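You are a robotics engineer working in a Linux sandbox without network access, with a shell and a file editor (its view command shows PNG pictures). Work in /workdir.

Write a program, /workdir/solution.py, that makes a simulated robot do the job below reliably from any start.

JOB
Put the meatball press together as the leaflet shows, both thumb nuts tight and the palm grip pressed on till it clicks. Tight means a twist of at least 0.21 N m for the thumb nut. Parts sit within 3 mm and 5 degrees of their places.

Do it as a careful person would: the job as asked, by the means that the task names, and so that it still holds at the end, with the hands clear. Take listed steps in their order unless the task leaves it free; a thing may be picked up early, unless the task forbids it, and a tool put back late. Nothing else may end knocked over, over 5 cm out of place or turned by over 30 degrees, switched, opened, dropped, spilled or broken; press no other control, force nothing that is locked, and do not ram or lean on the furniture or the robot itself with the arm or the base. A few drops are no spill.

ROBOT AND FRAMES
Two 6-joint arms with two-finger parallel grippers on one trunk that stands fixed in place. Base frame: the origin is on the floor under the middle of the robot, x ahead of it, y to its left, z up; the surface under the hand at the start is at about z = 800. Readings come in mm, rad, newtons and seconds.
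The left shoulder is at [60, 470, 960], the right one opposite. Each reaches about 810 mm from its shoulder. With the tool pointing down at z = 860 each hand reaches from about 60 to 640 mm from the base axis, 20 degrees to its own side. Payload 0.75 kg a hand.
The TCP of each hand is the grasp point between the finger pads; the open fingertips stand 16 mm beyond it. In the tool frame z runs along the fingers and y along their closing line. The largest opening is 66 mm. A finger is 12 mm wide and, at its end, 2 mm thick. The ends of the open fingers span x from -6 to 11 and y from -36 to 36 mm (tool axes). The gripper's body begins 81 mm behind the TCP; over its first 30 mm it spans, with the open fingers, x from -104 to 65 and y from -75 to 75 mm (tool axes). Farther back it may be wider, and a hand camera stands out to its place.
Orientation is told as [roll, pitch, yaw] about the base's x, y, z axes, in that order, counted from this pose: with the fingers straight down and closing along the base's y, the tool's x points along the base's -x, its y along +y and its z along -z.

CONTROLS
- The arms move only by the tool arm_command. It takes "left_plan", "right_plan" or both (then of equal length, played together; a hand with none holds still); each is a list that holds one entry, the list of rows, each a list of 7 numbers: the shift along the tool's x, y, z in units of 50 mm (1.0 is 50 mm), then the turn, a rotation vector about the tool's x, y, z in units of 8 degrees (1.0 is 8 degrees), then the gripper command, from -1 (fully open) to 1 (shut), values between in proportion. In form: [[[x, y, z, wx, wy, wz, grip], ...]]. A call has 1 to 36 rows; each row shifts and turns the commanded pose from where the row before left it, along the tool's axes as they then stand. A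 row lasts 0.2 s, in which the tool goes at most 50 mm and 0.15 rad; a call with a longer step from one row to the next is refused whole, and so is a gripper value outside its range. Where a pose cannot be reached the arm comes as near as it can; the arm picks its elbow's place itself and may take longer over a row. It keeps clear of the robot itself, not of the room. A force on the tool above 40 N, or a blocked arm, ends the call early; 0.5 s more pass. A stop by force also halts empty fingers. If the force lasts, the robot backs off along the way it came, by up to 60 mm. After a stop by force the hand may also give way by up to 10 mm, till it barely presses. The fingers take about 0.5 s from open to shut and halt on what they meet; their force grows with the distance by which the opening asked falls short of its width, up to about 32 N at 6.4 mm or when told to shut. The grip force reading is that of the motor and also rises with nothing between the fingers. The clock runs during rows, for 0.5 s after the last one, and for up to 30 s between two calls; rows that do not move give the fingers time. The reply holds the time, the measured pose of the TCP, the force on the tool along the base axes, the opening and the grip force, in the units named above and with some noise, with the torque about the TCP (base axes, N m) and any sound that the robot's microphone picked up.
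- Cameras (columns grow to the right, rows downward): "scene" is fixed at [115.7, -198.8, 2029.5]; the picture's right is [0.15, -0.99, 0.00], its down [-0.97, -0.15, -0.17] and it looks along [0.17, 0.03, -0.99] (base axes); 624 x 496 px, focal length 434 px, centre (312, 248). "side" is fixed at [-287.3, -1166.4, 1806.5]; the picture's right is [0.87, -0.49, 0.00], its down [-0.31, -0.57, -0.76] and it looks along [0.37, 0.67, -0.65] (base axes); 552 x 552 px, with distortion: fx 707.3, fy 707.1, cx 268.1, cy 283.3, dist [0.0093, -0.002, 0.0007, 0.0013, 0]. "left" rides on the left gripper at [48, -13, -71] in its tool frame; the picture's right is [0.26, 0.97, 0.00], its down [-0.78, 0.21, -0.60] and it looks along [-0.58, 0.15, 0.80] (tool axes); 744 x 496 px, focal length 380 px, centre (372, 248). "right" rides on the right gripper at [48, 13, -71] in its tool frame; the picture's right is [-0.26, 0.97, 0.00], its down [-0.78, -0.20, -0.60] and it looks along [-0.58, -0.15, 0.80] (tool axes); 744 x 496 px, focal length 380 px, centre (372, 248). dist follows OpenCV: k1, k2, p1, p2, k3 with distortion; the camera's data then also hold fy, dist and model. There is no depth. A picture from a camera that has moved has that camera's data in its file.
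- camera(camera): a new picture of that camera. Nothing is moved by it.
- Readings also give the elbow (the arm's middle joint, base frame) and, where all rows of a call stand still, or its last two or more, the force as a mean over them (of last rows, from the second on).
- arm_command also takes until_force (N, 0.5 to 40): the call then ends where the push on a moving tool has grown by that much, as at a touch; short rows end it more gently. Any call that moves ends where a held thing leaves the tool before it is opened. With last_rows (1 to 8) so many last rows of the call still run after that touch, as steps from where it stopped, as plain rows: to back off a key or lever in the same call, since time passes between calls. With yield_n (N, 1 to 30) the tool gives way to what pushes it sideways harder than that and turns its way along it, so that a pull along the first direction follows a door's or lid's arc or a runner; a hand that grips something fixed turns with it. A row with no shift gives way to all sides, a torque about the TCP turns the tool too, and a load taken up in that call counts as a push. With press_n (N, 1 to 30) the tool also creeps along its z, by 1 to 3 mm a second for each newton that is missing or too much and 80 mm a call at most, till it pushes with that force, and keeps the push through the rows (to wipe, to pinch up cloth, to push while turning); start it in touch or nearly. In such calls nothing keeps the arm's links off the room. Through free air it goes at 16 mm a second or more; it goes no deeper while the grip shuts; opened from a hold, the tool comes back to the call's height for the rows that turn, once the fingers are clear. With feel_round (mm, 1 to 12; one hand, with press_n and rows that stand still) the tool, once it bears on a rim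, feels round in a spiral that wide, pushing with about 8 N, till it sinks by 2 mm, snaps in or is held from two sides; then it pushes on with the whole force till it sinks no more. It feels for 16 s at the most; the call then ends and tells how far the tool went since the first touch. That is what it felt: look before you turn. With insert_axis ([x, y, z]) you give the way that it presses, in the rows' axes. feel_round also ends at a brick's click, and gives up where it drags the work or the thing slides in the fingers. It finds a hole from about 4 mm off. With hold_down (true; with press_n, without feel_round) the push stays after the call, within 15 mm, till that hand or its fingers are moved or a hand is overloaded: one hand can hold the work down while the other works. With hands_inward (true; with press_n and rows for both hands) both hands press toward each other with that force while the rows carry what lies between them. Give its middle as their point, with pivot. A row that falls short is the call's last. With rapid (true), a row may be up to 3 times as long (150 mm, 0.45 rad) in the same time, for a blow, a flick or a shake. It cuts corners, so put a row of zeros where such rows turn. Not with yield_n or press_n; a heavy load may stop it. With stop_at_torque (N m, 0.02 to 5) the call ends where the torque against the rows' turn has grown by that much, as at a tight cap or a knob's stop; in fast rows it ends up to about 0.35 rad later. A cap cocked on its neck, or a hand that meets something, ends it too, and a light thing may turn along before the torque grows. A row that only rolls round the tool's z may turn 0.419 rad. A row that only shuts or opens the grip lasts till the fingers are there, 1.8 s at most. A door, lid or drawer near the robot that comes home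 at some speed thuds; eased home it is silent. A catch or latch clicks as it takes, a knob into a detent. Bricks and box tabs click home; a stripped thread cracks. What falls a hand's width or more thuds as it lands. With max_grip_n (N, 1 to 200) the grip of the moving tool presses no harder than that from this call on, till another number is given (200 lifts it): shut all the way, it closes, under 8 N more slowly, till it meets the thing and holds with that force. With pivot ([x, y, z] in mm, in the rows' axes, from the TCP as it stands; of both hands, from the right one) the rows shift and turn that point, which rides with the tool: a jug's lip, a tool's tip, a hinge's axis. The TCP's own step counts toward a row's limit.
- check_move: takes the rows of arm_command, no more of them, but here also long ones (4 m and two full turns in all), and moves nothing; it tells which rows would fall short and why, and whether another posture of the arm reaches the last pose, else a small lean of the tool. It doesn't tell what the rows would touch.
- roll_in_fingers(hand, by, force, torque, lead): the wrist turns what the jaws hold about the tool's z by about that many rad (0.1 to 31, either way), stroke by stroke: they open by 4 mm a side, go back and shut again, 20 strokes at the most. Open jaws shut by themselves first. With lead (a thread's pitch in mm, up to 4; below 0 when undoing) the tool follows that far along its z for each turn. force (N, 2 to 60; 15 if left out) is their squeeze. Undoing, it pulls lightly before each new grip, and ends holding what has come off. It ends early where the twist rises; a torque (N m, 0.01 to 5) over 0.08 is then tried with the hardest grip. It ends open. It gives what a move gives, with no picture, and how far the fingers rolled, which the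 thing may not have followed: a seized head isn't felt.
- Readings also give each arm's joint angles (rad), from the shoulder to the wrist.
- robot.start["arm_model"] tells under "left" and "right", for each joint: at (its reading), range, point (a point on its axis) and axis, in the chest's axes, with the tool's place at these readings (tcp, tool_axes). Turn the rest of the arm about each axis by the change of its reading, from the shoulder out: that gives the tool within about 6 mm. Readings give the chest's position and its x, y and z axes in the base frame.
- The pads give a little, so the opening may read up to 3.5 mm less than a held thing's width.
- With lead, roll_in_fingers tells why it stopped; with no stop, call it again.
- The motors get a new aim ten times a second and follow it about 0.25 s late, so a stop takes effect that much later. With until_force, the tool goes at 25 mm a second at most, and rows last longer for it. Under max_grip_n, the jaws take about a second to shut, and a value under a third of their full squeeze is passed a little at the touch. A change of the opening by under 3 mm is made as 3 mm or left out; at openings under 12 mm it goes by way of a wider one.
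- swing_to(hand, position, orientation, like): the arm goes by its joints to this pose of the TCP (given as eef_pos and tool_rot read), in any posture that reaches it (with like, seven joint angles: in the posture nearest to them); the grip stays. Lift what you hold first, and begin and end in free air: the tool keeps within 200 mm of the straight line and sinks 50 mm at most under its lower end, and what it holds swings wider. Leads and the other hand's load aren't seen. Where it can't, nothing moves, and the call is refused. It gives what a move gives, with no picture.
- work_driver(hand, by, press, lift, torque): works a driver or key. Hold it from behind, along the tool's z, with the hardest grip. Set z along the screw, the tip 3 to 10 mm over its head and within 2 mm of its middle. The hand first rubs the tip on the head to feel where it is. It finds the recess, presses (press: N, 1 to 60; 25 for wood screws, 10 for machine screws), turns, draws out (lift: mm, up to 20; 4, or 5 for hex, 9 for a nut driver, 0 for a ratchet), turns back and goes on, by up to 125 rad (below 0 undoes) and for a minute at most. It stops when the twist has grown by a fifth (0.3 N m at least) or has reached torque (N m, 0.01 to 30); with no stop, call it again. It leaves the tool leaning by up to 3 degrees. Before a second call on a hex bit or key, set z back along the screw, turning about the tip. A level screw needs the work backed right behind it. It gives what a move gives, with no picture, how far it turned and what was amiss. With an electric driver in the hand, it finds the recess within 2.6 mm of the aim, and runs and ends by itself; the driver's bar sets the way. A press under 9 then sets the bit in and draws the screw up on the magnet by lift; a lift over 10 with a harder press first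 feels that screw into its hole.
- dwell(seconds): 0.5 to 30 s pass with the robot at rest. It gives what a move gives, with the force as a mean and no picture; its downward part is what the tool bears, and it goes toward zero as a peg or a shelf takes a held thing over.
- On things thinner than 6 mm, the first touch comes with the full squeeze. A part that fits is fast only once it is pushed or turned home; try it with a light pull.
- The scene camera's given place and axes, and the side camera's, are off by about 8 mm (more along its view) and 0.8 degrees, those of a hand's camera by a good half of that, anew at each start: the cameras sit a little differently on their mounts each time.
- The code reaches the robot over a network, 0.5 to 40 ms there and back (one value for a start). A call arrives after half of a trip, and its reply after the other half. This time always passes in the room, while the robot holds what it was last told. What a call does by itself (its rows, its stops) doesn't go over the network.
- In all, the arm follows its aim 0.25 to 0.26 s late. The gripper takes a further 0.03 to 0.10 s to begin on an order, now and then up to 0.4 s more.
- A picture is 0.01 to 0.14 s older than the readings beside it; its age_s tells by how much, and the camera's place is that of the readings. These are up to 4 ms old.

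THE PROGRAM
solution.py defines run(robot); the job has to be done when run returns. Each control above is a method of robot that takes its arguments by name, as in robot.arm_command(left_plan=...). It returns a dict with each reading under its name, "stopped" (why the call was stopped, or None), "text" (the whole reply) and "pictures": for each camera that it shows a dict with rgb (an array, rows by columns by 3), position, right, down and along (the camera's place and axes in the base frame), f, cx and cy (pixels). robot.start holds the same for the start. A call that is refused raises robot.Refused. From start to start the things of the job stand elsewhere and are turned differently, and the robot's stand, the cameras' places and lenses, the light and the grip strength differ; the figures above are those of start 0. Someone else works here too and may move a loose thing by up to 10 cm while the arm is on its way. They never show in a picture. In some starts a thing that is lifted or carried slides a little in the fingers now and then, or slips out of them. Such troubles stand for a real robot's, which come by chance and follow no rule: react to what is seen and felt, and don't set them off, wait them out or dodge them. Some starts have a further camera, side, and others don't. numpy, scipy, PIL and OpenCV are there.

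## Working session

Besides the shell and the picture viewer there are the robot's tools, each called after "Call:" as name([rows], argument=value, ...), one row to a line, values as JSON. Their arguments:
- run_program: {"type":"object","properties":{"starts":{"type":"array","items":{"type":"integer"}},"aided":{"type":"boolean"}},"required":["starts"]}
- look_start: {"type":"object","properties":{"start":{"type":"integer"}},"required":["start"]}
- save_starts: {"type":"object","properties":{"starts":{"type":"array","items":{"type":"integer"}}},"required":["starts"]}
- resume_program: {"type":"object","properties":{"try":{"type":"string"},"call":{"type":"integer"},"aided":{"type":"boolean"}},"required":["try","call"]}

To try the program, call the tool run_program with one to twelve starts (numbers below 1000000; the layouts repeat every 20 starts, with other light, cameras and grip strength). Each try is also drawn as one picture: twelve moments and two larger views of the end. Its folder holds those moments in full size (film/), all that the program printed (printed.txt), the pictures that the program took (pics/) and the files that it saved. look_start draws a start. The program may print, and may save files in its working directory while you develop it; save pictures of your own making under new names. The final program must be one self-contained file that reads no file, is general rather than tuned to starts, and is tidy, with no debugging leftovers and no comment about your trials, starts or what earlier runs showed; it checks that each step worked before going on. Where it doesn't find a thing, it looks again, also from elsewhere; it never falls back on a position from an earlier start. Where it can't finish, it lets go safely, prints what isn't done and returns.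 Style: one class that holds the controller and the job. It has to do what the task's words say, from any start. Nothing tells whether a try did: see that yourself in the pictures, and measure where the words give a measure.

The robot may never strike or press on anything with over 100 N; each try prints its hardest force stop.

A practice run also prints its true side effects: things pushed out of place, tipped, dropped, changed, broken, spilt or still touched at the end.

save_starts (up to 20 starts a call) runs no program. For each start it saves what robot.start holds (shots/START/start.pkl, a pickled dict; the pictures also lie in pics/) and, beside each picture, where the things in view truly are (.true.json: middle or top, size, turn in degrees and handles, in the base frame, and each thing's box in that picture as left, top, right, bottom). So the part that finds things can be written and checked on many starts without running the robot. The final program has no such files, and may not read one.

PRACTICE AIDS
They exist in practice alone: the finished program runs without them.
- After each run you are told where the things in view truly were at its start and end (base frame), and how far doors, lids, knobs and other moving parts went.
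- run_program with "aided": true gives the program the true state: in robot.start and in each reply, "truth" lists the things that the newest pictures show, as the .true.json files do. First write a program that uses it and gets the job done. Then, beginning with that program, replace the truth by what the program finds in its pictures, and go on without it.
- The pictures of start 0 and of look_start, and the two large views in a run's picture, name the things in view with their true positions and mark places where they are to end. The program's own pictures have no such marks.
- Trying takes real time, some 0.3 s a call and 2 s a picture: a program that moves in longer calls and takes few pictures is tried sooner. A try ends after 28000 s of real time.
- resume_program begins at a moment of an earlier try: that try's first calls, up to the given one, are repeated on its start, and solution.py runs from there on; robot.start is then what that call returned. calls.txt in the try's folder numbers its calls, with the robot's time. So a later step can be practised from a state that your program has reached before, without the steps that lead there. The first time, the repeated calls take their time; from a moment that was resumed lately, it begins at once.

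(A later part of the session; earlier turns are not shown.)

```bash
cd /workdir/dev; cat src/30_plan.py src/35_views.py
```

```text
    # ------------------------------------------------------------ keeping clear

    def balls(self, hand, angles, opening, hold=None):
        """Centres (for each set of readings) and radii of balls that cover an arm, with a part that it holds."""
        local = hand_balls(hand, opening)
        if hold:
            cover = thing_balls(hold.kind)
            local = np.vstack([local, np.c_[hold.pose[0] + cover[:, :3] @ hold.pose[1].T, cover[:, 3]]])
        position, axes = self.tool_pose(hand, angles)
        origins = SHOULDER[hand] + links(angles)[0]
        t = np.linspace(0, 1, 8)[:, None]
        limbs = [origins[:, 2:3] + t * (origins[:, 4:5] - origins[:, 2:3]), origins[:, :1] + t[4:] * (origins[:, 2:3] - origins[:, :1])]
        centres = np.concatenate([position[:, None] + local[:, :3] @ np.swapaxes(axes, 1, 2), *limbs], 1)
        return centres.astype(np.float32), np.r_[local[:, 3], [45] * 12].astype(np.float32)

    def obstacles(self, skip=()):
        """Pairs of a pose and the pieces that stand there."""
        found = [((np.zeros(3), np.eye(3)), ROBOT_STAND), (self.board.pose, SURROUNDINGS + self.unseen),
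                 (onto(self.board.pose, (LEAFLET_FOOT, spin(1, LEAFLET_LEAN))), [LEAFLET])]
        return found + [(item.pose, solids(item.kind)) for item in [self.base] + self.parts
                        if not item.hand and not any(item is other for other in skip)]

    def clearance(self, hand, angles, opening, hold=None, skip=(), others=None):
        """The least gap (counted up to 30 mm) between an arm and everything else, the other arm being at these readings."""
        gaps = np.full(len(angles), -100.)
        reached = ~np.isnan(angles).any(1)
        if not reached.any():
            return gaps
        centres, radii = self.balls(hand, angles[reached], opening, hold)
        groups = [np.arange(len(radii) - 12), np.arange(len(radii) - 12, len(radii))]
        least = np.full(len(centres), 30.)
        for group in groups:
            middle = centres[:, group].mean(1)
            span = (np.linalg.norm(centres[:, group] - middle[:, None], axis=2) + radii[group]).max() + 30
            for (position, axes), pieces in self.obstacles(skip):
                for piece in pieces:
                    if piece.centre[2] > 700 and group is groups[1]:
                        continue
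                    near = (distance_to(piece, (middle - position) @ axes) < span) & (least > -2)
                    if near.any():
                        points = (centres[near][:, group] - position.astype(np.float32)) @ axes.astype(np.float32)
                        least[near] = np.minimum(least[near], (distance_to(piece, points) - radii[group]).min(1))
        for readings in [self.joints(OTHER[hand])] if others is None else others:
            theirs, sizes = self.balls(OTHER[hand], readings[None], self.width(OTHER[hand]), self.arm[OTHER[hand]].held)
            apart = np.linalg.norm(centres[:, ::-3, None] - theirs[0, ::-3], axis=3) - radii[::-3, None] - sizes[::-3]
            least = np.minimum(least, apart.min((1, 2)) - 20)
        folded = (angles[reached, 4] > 1.65) & (np.abs(angles[reached, 5]) > 1.9)
        gaps[reached] = np.where(folded, -100, least)
        return gaps

    def ways(self, hand, start, goal):
        """Ways through joint space, by their corners: straight ones, ones that lift the arm, and ones along arcs of the tool."""
        lift = np.array([0, -1, .15, 0, .5, 0])
        ways = [[start, start + first * lift, goal + second * lift, goal] for first, second in product((0, .1, .2, .3, .45, .6), repeat=2)]
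        for _ in range(100):
            stray = self.rng.normal(0, [.15, .15, .25, .3, .3, .3], (2, 6)) + self.rng.uniform(0, .7, (2, 1)) * lift
            ways.append([start, start + self.rng.uniform(0, .4) * (goal - start) + stray[0],
                         goal + self.rng.uniform(0, .4) * (start - goal) + stray[1], goal])
        t = np.linspace(0, 1, 13)[:, None]
        positions, axes = self.tool_pose(hand, start + t * (goal - start))
        for reach in np.linspace(.1, 1, 100):
            first, second = self.rng.normal([0, 0, 110], [50, 70, 90], (2, 3)) * reach
            arc = positions[0] + t * (positions[-1] - positions[0]) + 3 * t * (1 - t) * ((1 - t) * first + t * second)
            way = np.vstack([start, self.readings_for(hand, arc, axes)[1:-1], goal])
            if np.abs(np.diff(way, axis=0)).max() < .6:
                ways.append(way)
        return [np.clip(way, np.minimum(JOINT_LOW, start), np.maximum(JOINT_HIGH, start)) for way in ways]

    def route(self, hand, goal, opening):
        """A short way that keeps clear of everything: low and over the board with a part in the hand, high while a part is astray."""
        arm = self.arm[hand]
        ends = self.clearance(hand, np.array([arm.goal, goal]), opening, arm.held)
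        options, astray = [], self.unknown_parts()
        for way in self.ways(hand, arm.goal, goal):
            marks = np.r_[0, np.cumsum(np.linalg.norm(np.diff(way, axis=0) * [500, 450, 350, 120, 180, 60], axis=1) + 1e-6)]
            along = np.linspace(0, marks[-1], int(3 + marks[-1] / 16))
            samples = resampled(way, along / marks[-1], marks)
            x, _, z = ((SHOULDER[hand] + links(samples)[0][:, 6] - self.board.pose[0]) @ self.board.pose[1]).T
            risk = np.mean(np.maximum(np.abs(x) - 70, 0) / 40 + z / 200 if arm.held else np.maximum(160 - z, 0) / (10 if astray else 200))
            wanted = np.minimum(22, np.minimum(ends[0] - 2 + along / 6, ends[1] - 2 + (marks[-1] - along) / 6))
            options.append((marks[-1] * (1 + risk), way, samples, wanted))
        best, best_gap = None, -np.inf
        for _, way, samples, wanted in sorted(options, key=lambda option: option[0]):
            for stride in (5, 1):
                gap = (self.clearance(hand, samples[::stride], opening, arm.held) - wanted[::stride]).min()
                if gap < max(best_gap, -14):
                    break
            else:
                best, best_gap = way, gap
                if gap >= 0:
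                    break
        if best is None:
            raise self.Trouble(f'the {hand} arm has no free way')
        return best

    def travel(self, hand, goal, opening=None):
        """Takes an arm through free air to the given readings."""
        arm = self.arm[hand]
        opening = arm.opening if opening is None else opening
        way = self.route(hand, goal, max(opening, self.width(hand)))
        path = np.vstack([self.sweep(way, 20, .07) if arm.held else self.sweep(way), goal])
        self.follow(hand, path, [opening] * len(path))

    # ------------------------------------------------------------ choosing grips

    @staticmethod
    def grip_poses(sort, heading, tilt, roll, depth=1.):
        """Tool poses in a part's axes that put the pads on it. A depth below 1 takes it nearer the fingertips, and at last higher up."""
        axes = attitude(heading, tilt, roll)
        corners = np.array([[-1.5, 0, 16], [8.3, 0, 16]])
        lowest = corners[np.argmin((axes @ corners.T)[..., 2, :], -1)]
        drop = np.maximum(apply(axes, PAD - lowest)[..., 2], 1)
        share = np.minimum((sort.grip_at - sort.tip_floor) / drop, np.maximum(depth, .4))
        level = np.minimum(sort.grip_at + 10 * np.maximum(.4 - depth, 0), sort.height - 3 + share * drop)
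        return UP * level[..., None] - apply(axes, lowest + share[..., None] * (PAD - lowest) + [0, sort.offset, 0]), axes

    def rate_poses(self, hand, stages, skip):
        """The cost of each of a set of tool paths, given as stages of (positions, axes, opening)."""
        gap, cost = np.full(len(stages[0][0]), 12.), 0
        for position, axes, opening in stages:
            angles = self.readings_for(hand, position, axes)
            angles[gap < -1.5] = np.nan
            gap = np.minimum(gap, self.clearance(hand, angles, opening, skip=skip, others=()))
            room = np.minimum(np.minimum((angles - JOINT_LOW) * [1, 1, .4, 1, 1, 1], JOINT_HIGH - angles), .3)
            cramped = (40 * (.3 - room)**2 + .5 * (.33 / (room + .03) - 1)**2).sum(1)
            cost = np.maximum(cost, cramped + .3 * angles[:, 3]**2 + .1 * angles[:, 5]**2)
        return np.where(gap > -1.5, cost + 12 / (np.maximum(gap, 0) + .5) + 10 * np.maximum(-gap, 0), np.inf)

    def rate_picks(self, hand, part, pose, grips):
        """The cost of taking a part, at this pose, with each of these grips."""
        position, axes = onto(pose, grips)
        wide = min(part.kind.width + 14, FULL_OPENING)
        stages = [(position - back * axes[..., 2], axes, wide) for back in (0, 15, 30, APPROACH)]
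        return self.rate_poses(hand, stages + [(position + UP * 20, axes, part.kind.width)], [part])

    def rate_placings(self, hand, part, seat, grips):
        """The cost of lowering a part onto its seat with each of these grips, and of leaving it there."""
        position, axes = onto(self.seat_pose(seat), grips)
        loose = min(part.kind.width + 9, FULL_OPENING)
        stages = [(position + UP * rise, axes, part.kind.width) for rise in np.linspace(seat.drop + 14, 0, 5)[:-1]]
        stages = [(position - back * axes[..., 2] + UP * 2, axes, loose) for back in (0, 20, 45)] + stages
        return self.rate_poses(hand, stages, [part, self.guide(DIE)] if part.kind is RING else [part])

    def seat_pose(self, seat):
        return onto(self.base.pose, (np.array([0, seat.y, seat.z]), np.eye(3)))

    def guide(self, sort):
        return self.base if sort is BASE else next(part for part in self.parts if part.kind is sort)

    def grip_choices(self, sort, depths, tilts):
        """All grips on a sort of part at these depths and tilts (degrees); the heading changes fastest."""
        headings = np.arange(-180, 180, 10) if sort.headings is None else np.r_[sort.headings, np.add(sort.headings, 180)]
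        depth, roll, tilt, heading = (grid.ravel() for grid in np.meshgrid(depths, (0, 180), tilts, headings, indexing='ij'))
        return Record(poses=self.grip_poses(sort, *np.radians([heading, tilt, roll]), depth), count=len(headings), cost=roll / 180 + 10 * (1 - depth)**2 + 3 * (1 - depth))

    def novelty(self, hand, grips):
        """A cost for grips that are like those which have been tried in vain."""
        return sum(2.5 * (np.abs(grips[1][:, 2, 2] - plan.grip[1][2, 2]) < .06) + 2.5 * (grips[1][..., 2] @ plan.grip[1][:, 2] > .95)
                   for plan in self.tried if plan.hand == hand)

    def choose_grip(self, parts, seats, depths):
        """The best way to take one of these parts to one of these seats, with the fingers at one of these depths."""
        sort = parts[0].kind
        choices = self.grip_choices(sort, depths, np.arange(0, 76, 5))
        grips = choices.poses
        liking = choices.cost + ((lean_of(grips[1] @ DOWN) - sort.tilt) / 12)**2
        stances = [(part, part.pose) for part in parts]
        stances += [(part, onto(pose, flipped(sort))) for part, pose in stances if sort.reversible and lean_of(pose[1]) > 45]
        best = Record(cost=np.inf, strain=np.inf)
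        for hand in HANDS:
            picks = [self.rate_picks(hand, part, pose, grips) for part, pose in stances]
            for seat in seats if np.isfinite(picks).any() else ():
                placing = self.rate_placings(hand, parts[0], seat, grips)
                if sort.round:
                    placing = np.repeat(placing.reshape(-1, choices.count).min(1), choices.count)
                else:
                    placing = np.repeat(placing.reshape(-1, 2, choices.count // 2).min(1, keepdims=True), 2, 1).ravel()
                for (part, pose), picking in zip(stances, picks):
                    cost = picking + placing + liking + self.novelty(hand, grips)
                    i = np.argmin(cost)
                    if cost[i] < best.cost:
                        best = Record(cost=cost[i], hand=hand, part=part, origin=pose, seat=seat, grip=(grips[0][i], grips[1][i]),
                                      strain=picking[i] + choices.cost[i], direct=True)
        return best

    def choose_any_grip(self, part, seat):
        """The best way to take a part that cannot go straight to its seat: from its top side, else from its underside."""
        sort = part.kind
        widest = max(solids(sort), key=lambda piece: piece.half[0])
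        underside = Record(**{**vars(sort), 'grip_at': sort.height - widest.centre[2], 'tip_floor': 2})
        best = Record(cost=np.inf)
        for hand, (side, frame) in product(HANDS, ((sort, (np.zeros(3), np.eye(3))), (underside, flipped(sort)))[:1 + (180 in sort.lies)]):
            choices = self.grip_choices(side, DEPTHS, np.arange(0, 101, 10))
            grips = onto(frame, choices.poses)
            cost = (self.rate_picks(hand, part, part.pose, grips) + choices.cost + self.novelty(hand, grips)
                    + np.maximum(lean_of(grips[1] @ DOWN) - 45, 0) / 3)
            i = np.argmin(cost)
            if cost[i] < best.cost:
                best = Record(cost=cost[i], hand=hand, part=part, origin=part.pose, seat=seat, grip=(grips[0][i], grips[1][i]), direct=False)
        return best

    def choose_resting_place(self, hand):
        """The tool's pose that sets its part down on a free stretch of the board, as upright as can be."""
        part = self.arm[hand].held
        spots = np.array([(x, y * SIDE[hand], 14.) for x in range(-40, 71, 10) for y in range(140, 341, 10)])
        room = np.min([distance_to(piece, spots) for piece in SURROUNDINGS[2:]], 0)
        spots = self.board.pose[0] + spots @ self.board.pose[1].T
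        for item in [self.base] + [other for other in self.parts if not other.hand]:
            room = np.minimum(room, np.min([distance_to(piece, (spots - item.pose[0]) @ item.pose[1]) for piece in solids(item.kind)], 0) / 1.5)
        spot = spots[np.argmax(np.minimum(room, 50) - np.abs(np.linalg.norm(spots - SHOULDER[hand], axis=1) - 480) / 20)]
        rise, heading, tilt, roll = (grid.ravel() for grid in np.meshgrid([0, 7, 14], range(0, 360, 10), range(0, 71, 5), (0, 180)))
        axes = attitude(*np.radians([heading, tilt, roll]))
        rims = np.vstack([border(piece)[0] + UP * end * piece.half[2] for piece in solids(part.kind) for end in (-1, 1)])
        positions = spot - apply(axes, part.pose[0] + part.pose[1] @ part.kind.middle)
        positions[:, 2] = self.base.pose[0][2] + rise - (axes[:, 2] @ (part.pose[0] + rims @ part.pose[1].T).T).min(1)
        stages = [(positions - back * axes[..., 2], axes, min(part.kind.width + 9, FULL_OPENING)) for back in (0, 30)]
        cost = self.rate_poses(hand, stages + [(positions + UP * 35, axes, part.kind.width)], ()) + lean_of(axes @ part.pose[1]) / 2 + rise / 3
        if np.isinf(cost.min()):
            raise self.Trouble(f'there is no room for the {part.kind.name}')
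        return positions[cost.argmin()], axes[cost.argmin()]

    # ------------------------------------------------------------ choosing views

    def viewpoint(self, hand, target, distance, slope, bearing=None, best_roll=0., skip=(), others=None):
        """Readings at which a hand's camera has a free view of target, from about that far and that steeply (degrees)."""
        arm = self.arm[hand]
        if bearing is None:
            bearing = bearing_of(target - SHOULDER[hand])
        swing, dip, far, roll = (grid.ravel() for grid in np.meshgrid(
            np.radians(np.arange(-90, 91, 15)), np.radians(np.clip(slope + np.array([-24, -12, 0, 12, 24]), 0, 90)),
            distance * np.array([.85, 1, 1.25, 1.6]), np.radians(np.arange(-120, 121, 30))))
        sight = attitude(bearing + swing, np.pi / 2 - dip, roll)
        axes = sight @ spin(1, .36) @ spin(0, .14 * SIDE[hand])
        eyes = target - sight[..., 2] * far[:, None]
        angles = self.readings_for(hand, eyes - axes @ arm.eye[0], axes)
        room = np.minimum(angles - JOINT_LOW, JOINT_HIGH - angles)
        cost = ((swing / .6)**2 + ((np.degrees(dip) - slope) / 15)**2 + (np.log(far / distance) / .25)**2 + (roll - best_roll)**2
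                + (np.maximum(.3 - room, 0)**2).sum(1) * 30 + .15 * ((angles - arm.goal)**2).sum(1))
        order = np.argsort(cost)[:min(np.isfinite(cost).sum(), 400)]
        order = order[self.clearance(hand, angles[order], FULL_OPENING, others=others) > 16][:60]
        if not len(order):
            return None
        rays = target + (eyes[order] - target)[:, None] * np.linspace(.12, 1, 30)[:, None]
        other = self.arm[OTHER[hand]]
        centres, radii = self.balls(OTHER[hand], self.joints(OTHER[hand])[None], other.opening)
        gap = (np.linalg.norm(rays[:, :, None] - centres[0, ::2], axis=3) - radii[::2]).min((1, 2))
        for (position, frame), pieces in self.obstacles(skip)[2:]:
            for piece in pieces:
                gap = np.minimum(gap, distance_to(piece, (rays - position) @ frame).min(1) + 12 * (piece.half[0] < 6))
        return angles[order[np.argmin(cost[order] + np.clip(15 - gap, 0, 20) / 4)]]

    def park(self, hand):
        """Draws an arm back, up and to its own side."""
        rest = self.readings_for(hand, SHOULDER[hand] + [190, -60 * SIDE[hand], 190], attitude(-.3 * SIDE[hand], .3))
        if np.abs(self.arm[hand].goal - rest).max() > .08:
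            self.travel(hand, rest)
```

```bash
cd /workdir/dev; cat src/40_belief.py src/45_search.py
```

```text
    # ------------------------------------------------------------ what is known, and how well

    def new_unknowns(self, spreads):
        """Adds unknowns to the common covariance and tells where they are in it."""
        first = len(self.spread)
        self.spread = np.pad(self.spread, (0, len(spreads)))
        self.spread[first:, first:] = np.diag(np.square(spreads))
        return slice(first, len(self.spread))

    def new_thing(self, sort, pose, spreads):
        """A thing; while a hand holds it, its pose is counted in that hand's tool frame."""
        return Record(kind=sort, pose=pose, slot=self.new_unknowns(spreads), hand=None, seat=None)

    def pose_of(self, item):
        return onto(self.tool_pose(item.hand), item.pose) if item.hand else item.pose

    def reset(self, item, pose, spreads, follows=None, about=None):
        """Gives a thing a new pose, known up to these spreads beyond what is unknown of the thing that it follows."""
        item.pose = pose
        step = np.eye(len(self.spread))
        step[item.slot] = 0
        if follows:
            step[item.slot, follows.slot] = carry(pose[0] - follows.pose[0])
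        self.spread = step @ self.spread @ step.T
        self.loosen([item], spreads, about)

    def loosen(self, items, spreads, about=None):
        """Allows for these things having moved together by about that much."""
        about = items[0].pose[0] if about is None else about
        effect = np.zeros((len(self.spread), 6))
        for item in items:
            effect[item.slot] = carry(item.pose[0] - about) * spreads
        self.spread += effect @ effect.T

    def forget_play(self, hand, angles):
        """What was learnt about the joints' play holds less, the farther they have moved since."""
        arm = self.arm[hand]
        keep = np.exp(-.03 - np.linalg.norm(angles - arm.last_seen) / .25)
        index = np.r_[arm.slot][PLAY]
        arm.errors[PLAY] *= keep
        self.spread[index] *= keep
        self.spread[:, index] *= keep
        self.spread[index, index] += (1 - keep**2) * ARM_SPREAD[PLAY]**2
        arm.last_seen = angles

    def arm_slopes(self, hand, pose_at, about, angles=None):
        """How a pose on an arm twists about a point with each unknown."""
        arm = self.arm[hand]
        steps = np.diag(ARM_SPREAD * 1e-3)
        positions, axes = pose_at(hand, angles, arm.errors + np.vstack([0 * ARM_SPREAD, steps]))
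        slopes = np.zeros((6, len(self.spread)))
        slopes[:, arm.slot] = np.c_[positions[1:] - positions[0], turn_vector(axes[1:] @ axes[0].T)].T / steps.diagonal()
        return carry(about - positions[0]) @ slopes

    def thing_slopes(self, item):
        """How a thing twists with each unknown."""
        slopes, axes = np.zeros((6, len(self.spread))), np.eye(3)
        if item.hand:
            slopes, axes = self.arm_slopes(item.hand, self.tool_pose, self.pose_of(item)[0]), self.tool_pose(item.hand)[1]
        slopes[:, item.slot] = np.kron(np.eye(2), axes)
        return slopes

    def correct(self, fit, final=True):
        """Takes a fitted twist, which depends on the unknowns by the fit's slopes, into all that is known."""
        gain = np.linalg.solve(fit.prior, fit.slopes @ self.spread).T
        change = gain @ fit.twist
        for arm in self.arm.values():
            arm.errors = arm.errors + change[arm.slot]
        for item in [self.board, self.base] + self.parts:
            item.pose = twisted(item.pose, change[item.slot])
        if final:
            self.spread -= gain @ (fit.prior - fit.spread) @ gain.T
            self.spread = (self.spread + self.spread.T) / 2

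    # ------------------------------------------------------------ looking

    def blockers(self, item=None):
        """The pieces that may hide a thing, with their poses."""
        return [([piece for piece in other.kind.shape if piece.hides], self.pose_of(other))
                for other in [self.base] + self.parts if other is not item]

    def view_from(self, hand):
        """A new picture from a hand, with the readings that go with it."""
        self.rest()
        view = prepare(self.robot.camera(camera=hand)['pictures'][hand])
        view.hand, view.angles, view.opening = hand, self.joints(hand), self.width(hand)
        centres, radii = self.balls(OTHER[hand], self.joints(OTHER[hand])[None], self.width(OTHER[hand]))
        view.balls = np.c_[centres[0], radii]
        return view

    def observe_fingers(self, views):
        """Finds from a hand's own fingertips how its camera is mounted."""
        hand, origin = views[0].hand, (np.zeros(3), np.eye(3))
        for final in (False, True)[len(views) == 1:]:
            mount = twisted(self.arm[hand].eye, self.arm[hand].errors[MOUNT])
            slopes = np.zeros((6, len(self.spread)))
            slopes[:, self.arm[hand].slot][:, MOUNT] = -carry(-mount[0])
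            prior = slopes @ self.spread @ slopes.T + FIT_FLOOR
            own = [Record(**{**vars(view), 'eye': mount, 'balls': view.balls[:0]}) for view in views]
            fit = best_alignment(own, finger_outline, origin, prior, (), self.rng)
            if fit.quality > .4 and fit.surprise < 40:
                fit.slopes, fit.prior = slopes, prior
                self.correct(fit, final)

    def cover_fingers(self, view):
        """Rules out the part of a view that the hand's own fingers take up."""
        mount = twisted(self.arm[view.hand].eye, self.arm[view.hand].errors[MOUNT])
        covered = np.zeros(view.free.shape, np.uint8)
        for side in (-1, 1):
            corners = np.array([(x, side * (view.opening / 2 + y), z) for z, x0, x1, y0, y1 in FINGER[:5]
                                for x, y in ((x0, y0), (x1, y0), (x0, y1), (x1 - .25 * (y1 - y0), y1))])
            cv2.fillConvexPoly(covered, cv2.convexHull(project(view, corners, mount).astype(np.int32)), 1)
        view.free &= cv2.dilate(covered, np.ones((7, 7), np.uint8)) == 0

    def trial(self, view, item):
        """Fits a thing to a view, as far as what is known allows."""
        view.eye, pose = self.eye_pose(view.hand, view.angles), self.pose_of(item)
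        if not in_view(view, pose[0] + pose[1] @ item.kind.middle, np.hypot(item.kind.radius, item.kind.height / 2)):
            return Record(good=False, quality=0., count=0., support=0., surprise=0.)
        slopes = self.thing_slopes(item) - self.arm_slopes(view.hand, self.eye_pose, pose[0], view.angles)
        prior = slopes @ self.spread @ slopes.T + FIT_FLOOR
        fit = best_alignment([view], partial(outline, item.kind), pose, prior, self.blockers(item), self.rng)
        fit.good = fit.quality > .25 and fit.support * fit.quality > 1.5 + .4 * min(fit.blur, 12) and fit.surprise < 45
        fit.slopes, fit.prior = slopes, prior
        return fit

    def allow_for_jolt(self, item):
        """Allows for a thing having hung on its way down to its seat, or been pushed."""
        if item.seat:
            self.loosen([item], [1.5, 1.5, 5, .08, .08, .01])
        else:
            riders = [part for part in self.parts if part.seat and item is self.base]
            self.loosen([item] + riders, [6, 6, .2, .003, .003, .07])

    def observe(self, view, item, wary=False):
        """Fits a thing to a view; if wary, also as it may be after a jolt. A good fit corrects all that is known."""
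        fit = self.trial(view, item)
        if wary and fit.count and fit.quality < .7:
            calm = self.spread.copy()
            self.allow_for_jolt(item)
            jolted = self.trial(view, item)
            if jolted.good and jolted.support > fit.support + .14 * jolted.count + 3:
                fit = jolted
            else:
                self.spread = calm
        for _ in range(2):
            if fit.good and item is self.base and np.linalg.norm(fit.twist * [1, 1, 1, 300, 300, 300]) > 10:
                self.correct(fit, final=False)
                fit = self.trial(view, item)
        if fit.good:
            self.correct(fit)
        view.eye = self.eye_pose(view.hand, view.angles)
        return fit

    def retrace(self, part, views):
        """Looks whether a held part has slid in the fingers, and takes its new pose if one suits the views clearly better."""
        def evidence(pose):
            part.pose = pose
            fits = [self.trial(view, part) for view in views]
            return np.sum([(fit.support - fit.surprise / 4 - .15 * fit.count, fit.count) for fit in fits], 0)

        tool, before, calm = self.tool_pose(part.hand), part.pose, self.spread.copy()
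        best, count = evidence(before)
        if best > .45 * count:
            return
        best, found = best + .12 * count + 3, None
        twist = np.kron(np.eye(2), tool[1]) @ carry(before[0] - PAD) * [4, .7, 4, .02, .14, .03]
        self.loosen([part], [.5, .3, .5, .005, .01, .005], PAD)
        for down, ahead in ((0, 0), (8, 0), (16, 0), (24, 0), (-8, 0), (0, 9), (0, -9)):
            start = raised(onto(tool, before), -down)
            start = start[0] + np.cross(UP, tool[1][:, 1]) * ahead, start[1]
            fit = best_alignment(views, partial(outline, part.kind), start, twist @ twist.T + FIT_FLOOR, self.blockers(part), self.rng)
            if fit.count:
                score = evidence(onto(inverse(tool), twisted(start, fit.twist)))[0]
                if score > best:
                    best, found = score, part.pose
        part.pose = found or before
        self.spread = calm
        if found:
            self.loosen([part], [1.5, .7, 1.5, .02, .04, .02], PAD)

    def look(self, hand, *wanted):
        """Takes a picture and fits the base, the board, the parts nearby and at last the wanted things to it."""
        view = self.view_from(hand)
        if not self.arm[hand].held:
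            self.observe_fingers([view])
        self.cover_fingers(view)
        for each in HANDS:
            self.forget_play(each, self.joints(each))
        eye = self.eye_pose(hand)[0]
        others = [part for part in self.parts if not part.hand and not any(part is item for item in wanted)
                  and np.linalg.norm(part.pose[0] - eye) < 330]
        self.base.fit = self.observe(view, self.base)
        if self.base.fit.count > 40 and not self.base.fit.good:
            self.base.fit = self.observe(view, self.base, wary=True)
        for item in [self.board] + others:
            item.fit = self.observe(view, item)
        for item in wanted:
            item.fit = self.observe(view, item, wary=True)
        return view

    # ------------------------------------------------------------ finding things

    def likely_places(self, sort, lean, views, low, high):
        """The resting poses with this lean (degrees), within a stretch of the board, at which the views suit a part best."""
        lying = lean % 180 > 0
        step = np.clip(sort.radius / 7, 2.5 + lying, 6)
        cell, span = 22 * step, max(sort.radius, lying * sort.height / 2)
        yaws = np.arange(0, np.pi * (1 + (lying and not sort.reversible)), 1.3 * step / span) if lying or not sort.round else [0.]
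        square = np.stack(np.meshgrid(*[np.arange(0, cell - 1, step)] * 2), -1).reshape(-1, 2)
        press = [self.base] + [part for part in self.parts if part.seat]
        ground = ground_heights([(onto(inverse(self.board.pose), item.pose), [piece for piece in solids(item.kind) if piece.half[0] > 12])
                                 for item in press])
        found = []
        for corner in product(np.arange(low[0], high[0], cell), np.arange(low[1], high[1], cell)):
            places = corner + square[(corner + square <= high).all(1)]
            middle = onto(self.board.pose, (np.r_[places.mean(0), sort.height / 2], np.eye(3)))[0]
            seeing = [view for view in views if in_view(view, middle, cell / 3) and np.linalg.norm(view.eye[0] - middle) < 480 + cell / 2]
            for yaw in yaws if seeing else ():
                poses = onto(self.board.pose, resting_poses(sort, places, spin(2, yaw) @ spin(1, np.radians(lean)), ground))
                total, shown = np.sum([contrast(view, sort, poses, .6 * step) for view in seeing], 0)
                scores = total / (shown + .5)
                found += [(scores[i], poses[0][i], poses[1][i]) for i in np.argsort(-scores)[:12]]
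        best = []
        for score, position, axes in sorted(found, key=lambda entry: -entry[0]):
            if score > .08 and len(best) < 12 and all(np.linalg.norm(position - other[0]) > max(.7 * span, 12) for other in best):
                best.append((position, axes))
        return best

    def candidates(self, sort, views, poses):
        """Fits of a sort of part to the views, from each of these poses. In rating a fit, each view may be a little off."""
        fits, model, blockers = [], partial(outline, sort), self.blockers()
        for pose in poses:
            lean = .01 + .07 * (pose[1][2, 2] < .999 or not sort.round or abs(pose[0][2] - self.base.pose[0][2]) > 1)
            prior = np.diag([*[2 + sort.radius / 25] * 2, 30 * lean, lean, lean, .001 if sort.round and abs(pose[1][2, 2]) > .8 else .05])**2
            near = [view for view in views if np.linalg.norm(view.eye[0] - pose[0]) < 520]
            fit = best_alignment(near, model, pose, prior, blockers, self.rng)
            if fit.quality > .1:
                fit.kind, fit.pose, fit.hand = sort, twisted(pose, fit.twist), None
                singly = [align([view], model, fit.pose, VIEW_DOUBT, blockers, self.rng) for view in near]
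                support, count = np.sum([(each.support - each.surprise / 2, each.count) for each in singly], 0)
                misses = sum(other is sort and np.linalg.norm(place - fit.pose[0]) < 12 for other, place in self.misses)
                fit.merit = support / (count + 30) - fit.surprise / 400 - .06 * misses
                fit.evidence = (fit.merit - .15) * count
                fits.append(fit)
        return fits

    def overlaps(self, sort, pose, things=None):
        """Whether a part at this pose would share its room with one of these things, or with any that is known."""
        cover = thing_balls(sort)
        centres = pose[0] + cover[:, :3] @ pose[1].T
        return any((distance_to(piece, (centres - item.pose[0]) @ item.pose[1]) < .4 * cover[:, 3]).any()
                   for item in ([self.base] + self.parts if things is None else things) if not item.hand for piece in solids(item.kind))

    def find(self, views, least, fallen=False, low=(-140, -425), high=(155, 440)):
        """Adds those of the unknown parts that the views show within a stretch of the board: standing, or also as after a fall."""
        for view in views:
            view.eye = self.eye_pose(view.hand, view.angles)
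        fits = []
        for sort in {sort.name: sort for sort in self.unknown_parts()}.values():
            poses = [pose for lean in (0, *sort.lies * fallen) for pose in self.likely_places(sort, lean, views, low, high)]
            fits += [fit for fit in self.candidates(sort, views, poses) if not self.overlaps(fit.kind, fit.pose)]
            for seat in self.seats_due() if fallen and self.seats_due()[0].kind is sort else ():
                poses = [raised(self.seat_pose(seat), rise) for rise in np.arange(-seat.sinks, seat.drop + 4, 5)]
                fits += [fit for fit in self.candidates(sort, views, poses) if self.over(fit.pose, seat)]
        added = []
        fits = [fit for fit in fits if not any(rival.kind is fit.kind and rival.evidence > fit.evidence
                                               and self.overlaps(fit.kind, fit.pose, [rival]) for rival in fits)]
        for fit in sorted(fits, key=lambda fit: -fit.merit):
            if fit.merit > least and any(sort is fit.kind for sort in self.unknown_parts()) and not self.overlaps(fit.kind, fit.pose, added):
                added.append(self.new_thing(fit.kind, fit.pose, np.sqrt(fit.spread.diagonal()) + [1, 1, .2, 0, 0, .005]))
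                self.parts.append(added[-1])
        self.unseen = [UNSEEN_PARTS] if self.unknown_parts() else []

    def study(self, views):
        """Learns from the first views how the arms truly stand, and where the base and the board are."""
        for hand in HANDS:
            self.observe_fingers([view for view in views if view.hand == hand])
        for view in views:
            self.cover_fingers(view)
            self.forget_play(view.hand, view.angles)
            for item in (self.base, self.board):
                self.observe(view, item)

    def tour(self, hand, stops, take_view):
        """Takes a hand's camera to these stops (see SURVEY) and yields its views."""
        for x, y, distance, slope, swing, roll, opening in stops:
            target = onto(self.board.pose, (np.array([x, y * SIDE[hand], 20]), np.eye(3)))[0]
            bearing = bearing_of(target - SHOULDER[hand]) + swing * SIDE[hand]
            angles = self.viewpoint(hand, target, distance, slope, bearing, roll * SIDE[hand], self.parts)
            if angles is not None:
                self.travel(hand, angles, opening)
                yield take_view(hand)

    def survey(self):
        """Finds the board, the base and the loose parts."""
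        self.board = self.new_thing(BOARD, None, [3, 3, .05, 1e-4, 1e-4, .005])
        self.base = self.new_thing(BASE, None, [3, 3, .1, 3e-4, 3e-4, .02])
        self.board.pose = rectangle_in(prepare(self.robot.start['pictures']['scene']), BOARD, *BOARD_REGION)[0]
        self.base.pose = raised(self.board.pose, BOARD_FLOOR)
        for hand in HANDS:
            self.park(hand)
        for camera in [name for name in ('scene', 'side') if name in self.robot.start['pictures']]:
            view = prepare(self.robot.camera(camera=camera)['pictures'][camera])
            board, blue = rectangle_in(view, BOARD, *BOARD_REGION)
            base, red = rectangle_in(view, BASE, board[0] + UP * BOARD_FLOOR, (60, 300))
            if min(blue, red) > .2:
                self.board.pose, self.base.pose = board, base
                break
        else:
            raise self.Trouble('the base on its board was not found')
        self.loosen([self.board, self.base], [15, 15, 0, 0, 0, .014])
        views = []
        for hand in HANDS:
            views += self.tour(hand, SURVEY, self.view_from)
            self.park(hand)
        self.study(views)
        self.find(views, .2)

    def unknown_parts(self):
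        """The sort of each part whose whereabouts are not known."""
        sorts = [seat.kind for step in self.steps for seat in step]
        for part in self.parts:
            sorts.pop([sort.name for sort in sorts].index(part.kind.name))
        return sorts

    def seats_due(self):
        """The free seats of the first step that is not done."""
        return next((free for step in self.steps if (free := [seat for seat in step if not seat.part])), [])

    def over(self, pose, seat):
        """Whether a part at this pose is in line with a seat."""
        return np.linalg.norm((pose[0] - self.seat_pose(seat)[0])[:2]) < 7 and lean_of(pose[1]) < 25

    def sits(self, pose, seat):
        """Whether a part at this pose is down on a seat."""
        miss = pose[0] - self.seat_pose(seat)[0] + UP * seat.sinks
        return np.hypot(*miss[:2]) < 3.5 and miss[2] < 2.5 and lean_of(pose[1]) < 4.5

    def forget(self, part):
        """Gives up a part's place; the search for it will begin there."""
        self.last_known = (self.pose_of(part)[0] - self.board.pose[0]) @ self.board.pose[1]
        self.parts = [other for other in self.parts if other is not part]
        if part.hand:
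            self.arm[part.hand].held = None

    def search(self):
        """Looks from ever more places for the parts whose whereabouts are not known."""
        x, y = self.last_known[:2]
        nearest = 'left' if y > 0 else 'right'
        close = [(x - 40, abs(y), 300, 70, 0, 0, FULL_OPENING), (x - 30, abs(y), 260, 45, .6, .3, FULL_OPENING),
                 (x - 30, abs(y), 260, 45, -.6, -.3, FULL_OPENING)]
        around = np.maximum([x - 130, y - 130], [-160, -430]), np.minimum([x + 130, y + 130], [260, 480])
        for hand in HANDS:
            self.park(hand)
        views, self.unseen = [], [UNSEEN_PARTS]
        for hand, stops, least, limits in ((nearest, close, .3, around), (nearest, SURVEY, .3, ()), (OTHER[nearest], SURVEY, .17, ())):
            self.park(OTHER[hand])
            views += self.tour(hand, stops, self.look)
            self.find(views, least, True, *limits)
            if not self.unseen:
                return
        raise self.Trouble('not found: ' + ', '.join(sort.name for sort in self.unknown_parts()))
```

```bash
cd /workdir/dev; cat src/50_handling.py src/60_nuts.py src/70_job.py src/99_tail.py
```

```text
    # ------------------------------------------------------------ taking a part

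    def holds(self, hand, sort):
        return -min(5.5, .7 * sort.width) < self.width(hand) - sort.width < 8

    def confirm_hold(self, plan):
        if not self.holds(plan.hand, plan.part.kind):
            self.forget(plan.part)
            raise self.Trouble(f'the {plan.part.kind.name} is not in the fingers')

    def take(self, plan):
        """Grips a part."""
        hand, part, sort = plan.hand, plan.part, plan.part.kind
        part.pose = plan.origin
        self.park(OTHER[hand])
        self.travel(hand, self.reach(hand, backed(onto(part.pose, plan.grip), APPROACH)), min(sort.width + 14, FULL_OPENING))
        self.loosen([part], [1, 1, .2, .003, .003, .01])
        self.look(hand, part)
        self.misses.append((sort, part.pose[0]))
        if not part.fit.good:
            self.forget(part)
            raise self.Trouble(f'the {sort.name} is not where it was')
        self.settle(hand, backed(onto(part.pose, plan.grip), APPROACH), across=2.5, along=2.5)
        self.slide(hand, onto(part.pose, plan.grip), 8)
        self.look(hand, part)
        self.settle(hand, onto(part.pose, plan.grip), across=1, along=1)
        self.grip(hand, 0, 4)
        self.arm[hand].goal, plan.origin = self.joints(hand), part.pose
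        position, axes = onto(inverse(self.tool_pose(hand)), part.pose)
        position[1] = sort.offset - axes[1, 2] * sort.grip_at
        self.reset(part, (position, axes), [1.5, .7, 1.5, .02, .04, .02], about=PAD)
        part.hand, self.arm[hand].held = hand, part
        self.confirm_hold(plan)
        self.misses.pop()

    def inspect(self, plan, hands):
        """Measures, through these hands' cameras, how a part lies in the fingers and how it stands to the press."""
        self.confirm_hold(plan)
        self.loosen([plan.part], [.6, .15, .6, .005, .02, .005], PAD)
        views = [self.look(hand) for hand in hands]
        self.retrace(plan.part, views)
        for view in views:
            plan.part.fit = self.observe(view, plan.part)

    # ------------------------------------------------------------ fitting it

    def height(self, part):
        return self.pose_of(part)[0][2] - self.base.pose[0][2]

    def aim(self, plan, height):
        """The tool's pose with the held part upright at this height, in line with the thing that guides it."""
        point = onto(plan.guide.pose, (np.array([0, plan.seat.y, height - self.height(plan.guide)]), np.eye(3)))[0]
        return onto((point, self.base.pose[1] @ spin(2, plan.yaw)), inverse(plan.part.pose))

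    def allow_for_touch(self):
        """The press stands loose and its parts have play, so each touch may shift them."""
        fitted = [part for part in self.parts if part.seat]
        self.loosen([self.base] + fitted, [1.2, 1.2, 0, 0, 0, .012])
        for part in fitted:
            self.loosen([part], [.3, .3, .1, .004, .004, 0 if part.kind.round else .004])

    def lift(self, plan):
        """Raises a part that has just been gripped, as far as there is room, and looks how it lies in the fingers."""
        hand, rises = plan.hand, np.arange(0, 46, 9)
        position, axes = self.tool_pose(hand)
        angles = self.readings_for(hand, position + np.outer(rises, UP), np.broadcast_to(axes, (len(rises), 3, 3)))
        gaps = self.clearance(hand, angles, self.width(hand))
        self.slide(hand, (position + UP * rises[np.cumprod(gaps > min(gaps[0], 3) - 2).sum() - 1], axes), 8)
        self.inspect(plan, [hand])

    def bring(self, plan):
        """Carries a part to above its seat, unless it is there, and takes the other hand's camera to where it sees that from the side."""
        hand, seat, part = plan.hand, plan.seat, plan.part
        plan.guide, plan.watchers = self.guide(seat.gates[0][0]), [hand]
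        if self.over(self.pose_of(part), seat):
            plan.yaw = self.yaw_on_base(part)
        else:
            self.lift(plan)
            yaws = np.radians(np.arange(0, 360, 5 if part.kind.round else 180))
            costs = self.rate_placings(hand, part, seat, onto((np.zeros(3), spin(2, yaws)), inverse(part.pose)))
            if np.isinf(costs.min()):
                raise self.Trouble(f'the {part.kind.name} cannot be fitted as it lies in the fingers')
            plan.yaw = yaws[costs.argmin()]
            self.travel(hand, self.reach(hand, self.aim(plan, seat.z + seat.drop + 14)))
        stages = [self.reach(hand, self.aim(plan, seat.z + rise)) for rise in np.linspace(seat.drop + 14, 0, 3)]
        target = self.seat_pose(seat)[0] + UP * (.35 * seat.drop + 8)
        across = bearing_of(self.tool_pose(hand)[1][:, 2]) + SIDE[hand] * np.pi / 2
        natural = bearing_of(target - SHOULDER[OTHER[hand]])
        angles = self.viewpoint(OTHER[hand], target, 190 + .4 * seat.drop, 25, natural + .5 * wrap(across - natural, np.pi), 0, [self.base], stages)
        if angles is not None:
            self.travel(OTHER[hand], angles, FULL_OPENING)
            plan.watchers = [OTHER[hand], hand]
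        self.inspect(plan, plan.watchers)

    def yaw_on_base(self, part):
        """How a part is turned on the base; for one that spans the posts, the nearest way that it fits."""
        yaw = bearing_of(self.pose_of(part)[1][:, 0] @ self.base.pose[1])
        return yaw if part.kind.round else yaw - wrap(yaw, np.pi)

    def line_up(self, plan, height):
        """Brings a held part over its guide, by sight."""
        ends = [0] if plan.part.kind.round else POSTS
        for _ in range(3):
            points = [onto(plan.part.pose, (np.array([0, y, 0]), np.eye(3)))[0] for y in ends]
            miss = self.miss(plan.hand, self.aim(plan, height), points)
            self.settle(plan.hand, self.aim(plan, height), points, .5 + .2 * (len(ends) - 1), 1)
            if (miss < [1.5, 12]).all():
                return
            self.inspect(plan, plan.watchers)

    def wiggle(self, plan, start, end, radius):
        """Lowers a held part from one height to another: straight, or in three circles of this radius."""
        rows = np.arange(1, 27 if radius else 10)
        circles = spin(2, rows * 2 * np.pi / 8)[..., 0] * radius * np.minimum(np.minimum(rows, rows[-1] - rows) / 3, 1)[:, None]
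        position, axes = self.aim(plan, start)
        positions = position + circles + np.minimum(rows / (rows[-1] - 1), 1)[:, None] * (self.aim(plan, end)[0] - position)
        self.follow(plan.hand, self.reach(plan.hand, (positions, np.broadcast_to(axes, (len(rows), 3, 3)))), touching=True)
        self.allow_for_touch()
        self.confirm_hold(plan)

    def relax(self, hand):
        """Takes the load off whatever the tool touches."""
        self.slide(hand, raised(self.tool_pose(hand), .5), touching=True)

    def thread(self, plan, entry):
        """Gets a held part onto or into its guide, which begins at this height."""
        enough = max(entry - 4, plan.seat.z + 2.5)
        for _ in range(4):
            self.line_up(plan, entry + 4)
            for above, below, radius in ((4, 8, 0), (2, 9, 2), (2, 10, 3.5)):
                self.wiggle(plan, entry + above, max(entry - below, plan.seat.z - 5), radius)
                if self.height(plan.part) < enough:
                    break
            else:
                self.slide(plan.hand, raised(self.tool_pose(plan.hand), max(entry + 6 - self.height(plan.part), 2)), 5)
            self.inspect(plan, plan.watchers)
            if self.height(plan.part) < enough:
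                return
        raise self.Trouble(f'the {plan.part.kind.name} does not go on')

    def lower(self, plan):
        """Takes a held part all the way down to its seat; the ring, whose inside has no room for a finger, only to where it drops on."""
        seat, part = plan.seat, plan.part
        if part.kind is RING:
            for count, rise in enumerate((4, 0, 0)):
                if count:
                    self.inspect(plan, plan.watchers)
                fingertips = (FINGER_RIDGE[2:4] - part.pose[0]) @ part.pose[1][:, 2]
                self.line_up(plan, max(seat.z, seat.gates[0][1] + .7 - fingertips.min()) + rise)
            return
        for sort, entry in seat.gates:
            plan.guide = self.guide(sort)
            if self.height(part) > entry + 20:
                self.slide(plan.hand, self.aim(plan, entry + 7), 5)
                self.inspect(plan, plan.watchers)
            if self.height(part) > entry - 4:
                self.thread(plan, entry)
        if self.height(part) > seat.z + 1.5:
            self.slide(plan.hand, self.aim(plan, seat.z - 4), 7, touching=True)
            self.allow_for_touch()
            self.confirm_hold(plan)
        for radius in (1.2, 2.5):
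            if self.height(part) > seat.z + 2.5:
                self.wiggle(plan, self.height(part), max(self.height(part) - 12, seat.z - 5), radius)
        if self.height(part) > seat.z + 2.5:
            self.inspect(plan, plan.watchers)
        if self.height(part) > seat.z + 2.5:
            raise self.Trouble(f'the {part.kind.name} sticks above its seat')

    def let_go(self, hand, pose, spreads):
        """Opens the fingers round a part, which then has about this pose, and draws the hand back."""
        part = self.arm[hand].held
        self.relax(hand)
        self.grip(hand, min(part.kind.width + 9, FULL_OPENING), 3)
        self.arm[hand].held = part.hand = None
        self.reset(part, pose, spreads, self.base)
        self.back_off(hand)

    def release(self, plan):
        """Leaves a part on its seat, and looks whether it has stayed there."""
        part, seat = plan.part, plan.seat
        pose = self.seat_pose(seat)[0] - UP * seat.sinks, self.base.pose[1] @ spin(2, plan.yaw)
        self.let_go(plan.hand, pose, [.8, .8, .7, .01, .01, .008])
        part.seat = seat
        self.allow_for_touch()
        support = count = 0
        for hand in plan.watchers:
            self.look(hand, part)
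            support, count = support + part.fit.support, count + part.fit.count
        if support < .13 * (count - 30):
            self.forget(part)
            raise self.Trouble(f'the {part.kind.name} has not stayed on its seat')
        if not self.sits(part.pose, seat) and part.kind is not PALM_GRIP:
            part.seat = None
            raise self.Trouble(f'the {part.kind.name} is not down on its seat')
        seat.part = part

    def put_aside(self, plan):
        """Lifts a held part clear and lays it on a free stretch of the board; one that may topple there has to be found anew."""
        hand, part, seat = plan.hand, plan.part, plan.seat
        clear = seat.z + seat.drop + 14 if self.over(self.pose_of(part), seat) else 40
        if self.height(part) < clear - 8:
            self.slide(hand, raised(self.tool_pose(hand), clear - self.height(part)), 6)
        self.park(OTHER[hand])
        pose = self.choose_resting_place(hand)
        self.travel(hand, self.reach(hand, raised(pose, 35)))
        self.inspect(plan, [hand])
        self.slide(hand, pose, 5)
        self.settle(hand, pose, across=3, along=1.5)
        self.let_go(hand, self.pose_of(part), [2, 2, 1, .02, .02, .03])
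        if lean_of(part.pose[1]) > 8:
            self.forget(part)

    def back_off(self, hand):
        """Draws an open hand away from what is between its fingers: backwards, or else more upwards."""
        position, axes = self.tool_pose(hand)
        options = []
        for back, rise in ((45, 3), (40, 15), (30, 30), (15, 40), (25, 3), (0, 45), (0, 20)):
            way = UP * rise - axes[:, 2] * back
            angles = self.readings_for(hand, position + np.outer([.2, .4, .7, 1], way), np.broadcast_to(axes, (4, 3, 3)))
            gaps = self.clearance(hand, angles, self.width(hand))
            options.append((min(gaps.min(), 1) + min(gaps[-1], 6) / 6 - len(options) / 4, way))
        self.slide(hand, (position + max(options, key=lambda option: option[0])[1], axes), 8)

    def press_home(self, plan):
        """Pushes the held palm grip down, ever harder, till it clicks."""
        self.relax(plan.hand)
        place = self.arm[plan.hand].goal
        for push in np.arange(8, 44, 3):
            moved = self.follow(plan.hand, [place] * 3, touching=True, push=push)
            clicked = any(word in self.reply['text'].partition('heard:')[2] for word in ('snap', 'click'))
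            if clicked or not moved:
                break
        self.follow(plan.hand, [self.joints(plan.hand)] * 4, touching=True)
        if not clicked:
            raise self.Trouble('the palm grip does not click')

    # ------------------------------------------------------------ tightening the nuts

    def on_nut(self, nut, height, headings, tilt):
        """Tool poses that grip a nut, at this height on its post, from these headings."""
        headings = np.asarray(headings, float)
        grips = self.grip_poses(NUT, headings, np.full(headings.shape, tilt), np.zeros(headings.shape))
        return onto(self.base.pose, (grips[0] + [0, nut.seat.y, 0] + np.multiply.outer(height, UP), grips[1]))

    def choose_strokes(self, nut):
        """The hand, the tilt and the headings for the longest and easiest strokes on a nut."""
        headings, best = np.radians(np.arange(180, -181, -6)), Record(cost=np.inf)
        for hand, tilt in product(HANDS, np.radians([28, 35, 45])):
            stages = [(*backed(self.on_nut(nut, height, headings, tilt), back), 42) for height, back in ((NUT_HOME, 0), (nut.seat.z, 20))]
            costs = self.rate_poses(hand, stages, [nut])
            for steps in (5, 4, 3, 2):
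                windows = np.lib.stride_tricks.sliding_window_view(costs, 4 * steps + 1)
                cost = windows.mean(1) + .5 * windows.max(1) + 12 / steps + ((np.degrees(tilt) - NUT.tilt) / 12)**2
                if cost.min() < best.cost:
                    best = Record(cost=cost.min(), hand=hand, tilt=tilt, headings=headings[cost.argmin():][:4 * steps + 1:4], free=[])
        if np.isinf(best.cost):
            raise self.Trouble('no hand can turn the thumb nut')
        return best

    def swing(self, nut, start, end):
        """Turns the hand round a nut from one heading to another, and tells the twist (N m) that then works against tightening."""
        strokes = nut.strokes
        share = np.r_[eased(int(1 + abs(end - start) / .1)), 1]
        self.follow(strokes.hand, self.reach(strokes.hand, self.on_nut(nut, strokes.height, start + share * (end - start), strokes.tilt)), touching=True)
        lever = (self.tool_pose(strokes.hand)[0] - self.seat_pose(nut.seat)[0]) / 1000
        return self.reply[strokes.hand + '_moment'][2] + np.cross(lever, self.reply[strokes.hand + '_force'])[2]

    def stroke(self, nut):
        """Grips a nut, turns it on and lets go. Tells whether it is tight."""
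        strokes, hand = nut.strokes, nut.strokes.hand
        self.settle(hand, self.on_nut(nut, strokes.height, strokes.headings[0], strokes.tilt), across=.8, along=1)
        self.grip(hand, 0, 4)
        if not self.holds(hand, NUT):
            raise self.Trouble('the fingers missed the thumb nut')
        heading, twists, rise = strokes.headings[0], [], 0.
        while heading > strokes.headings[-1] + .01 and rise < NUT_TWIST:
            wanted = heading - .08 if rise > .1 or strokes.snug else strokes.headings[strokes.headings < heading - .01][0]
            twists.append(self.swing(nut, heading, wanted))
            heading = wanted
            if len(strokes.free) > 1:
                rise = twists[-1] - np.interp(-heading, -strokes.headings[1:], np.median(strokes.free, 0))
        strokes.snug = rise > .1
        if len(twists) == len(strokes.headings) - 1 and not strokes.snug:
            strokes.free.append(twists)
        strokes.height = max(strokes.height - THREAD_PITCH * (strokes.headings[0] - heading) / (2 * np.pi), NUT_HOME + .3)
        self.grip(hand, 42)
        if rise < NUT_TWIST:
            self.swing(nut, heading, strokes.headings[0])
        self.arm[hand].goal = self.joints(hand)
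        return rise >= NUT_TWIST

    def tighten(self, nut):
        """Runs a nut down its post, stroke by stroke, till it is tight."""
        if not hasattr(nut, 'strokes'):
            nut.strokes = self.choose_strokes(nut)
            nut.strokes.height, nut.strokes.snug = nut.seat.z, False
        strokes, hand = nut.strokes, nut.strokes.hand
        self.park(OTHER[hand])
        first = self.on_nut(nut, strokes.height, strokes.headings[0], strokes.tilt)
        self.travel(hand, self.reach(hand, backed(first, 40)), 42)
        self.look(hand, nut)
        self.slide(hand, self.on_nut(nut, strokes.height, strokes.headings[0], strokes.tilt))
        for count in range(int(60 / np.ptp(strokes.headings))):
            if count % 5 == 0:
                self.look(hand, nut)
            tight = self.stroke(nut)
            self.allow_for_touch()
            self.reset(nut, raised(self.seat_pose(nut.seat), strokes.height - nut.seat.z), [.4, .4, .7, .01, .01, 0], self.base)
            if tight:
                return self.back_off(hand)
        raise self.Trouble('a thumb nut does not get tight')

    # ------------------------------------------------------------ the job

    def fit_part(self):
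        """Fits a loose part to one of the seats that are due; one that lies too awkwardly for that is first laid down anew."""
        if self.unknown_parts():
            self.search()
        seats = self.seats_due()
        parts = [part for part in self.parts if part.kind is seats[0].kind and not part.seat]
        for part, seat in product(parts, seats):
            if self.sits(part.pose, seat) and part.kind is not PALM_GRIP:
                part.seat, seat.part = seat, part
                return
            if self.over(part.pose, seat):
                parts, seats = [part], [seat]
        plan = self.choose_grip(parts, seats, DEPTHS[:1])
        if plan.cost > 15:
            plan = self.choose_grip(parts, seats, DEPTHS)
        if plan.strain > 16:
            easiest = self.choose_any_grip(getattr(plan, 'part', parts[0]), seats[0])
            plan = easiest if easiest.cost + 12 < plan.strain else plan
        if np.isinf(plan.cost):
            self.misses.append((parts[0].kind, parts[0].pose[0]))
            self.forget(parts[0])
            raise self.Trouble(f'there is no way to grip the {seats[0].kind.name}')
        self.tried.append(plan)
        self.take(plan)
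        if not plan.direct:
            raise self.Trouble(f'the {seats[0].kind.name} has to be laid down anew')
        self.bring(plan)
        self.lower(plan)
        if seats[0].kind is PALM_GRIP:
            self.press_home(plan)
        self.release(plan)

    def recover(self):
        """Frees the hands after a step that went wrong."""
        for hand in HANDS:
            part = self.arm[hand].held
            if part and self.holds(hand, part.kind):
                self.put_aside(self.tried[-1])
                continue
            if part:
                self.forget(part)
            if self.clearance(hand, self.joints(hand)[None], self.width(hand))[0] < 5:
                self.grip(hand, min(self.width(hand) + 10, FULL_OPENING))
                self.back_off(hand)

    def attempt(self, action, *arguments):
        """Does a step, and does it anew where it goes wrong."""
        for count in range(ATTEMPTS):
            try:
                if count:
                    self.recover()
                return action(*arguments)
            except self.mishaps as trouble:
                print('Trouble:', trouble)
        raise self.Trouble(f'a step went wrong {ATTEMPTS} times')

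    def assemble(self):
        """Finds the things and goes through the leaflet's steps."""
        self.attempt(self.survey)
        for step in self.steps:
            while not all(seat.part for seat in step):
                self.tried = []
                self.attempt(self.fit_part)
            if step[0].kind is NUT and not self.tight:
                for seat in step + step[:1]:
                    self.attempt(self.tighten, seat.part)
                self.tight = True

    def withdraw(self):
        """Sets down what a hand still holds, and takes both hands away."""
        self.recover()
        for hand in HANDS:
            self.park(hand)

    def work(self):
        """Does the job, clears the hands and tells what is not done."""
        for stage in (self.assemble, partial(self.attempt, self.withdraw)):
            try:
                stage()
            except self.Trouble as trouble:
                print('Giving up:', trouble)
        undone = [f'fitting the {seat.kind.name}' for step in self.steps for seat in step if not seat.part]
        undone += ['tightening the thumb nuts'] * (not self.tight)
        print('Not done: ' + ', '.join(undone) if undone else 'The press is put together.')

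def run(robot):
    PressAssembler(robot).work()
```

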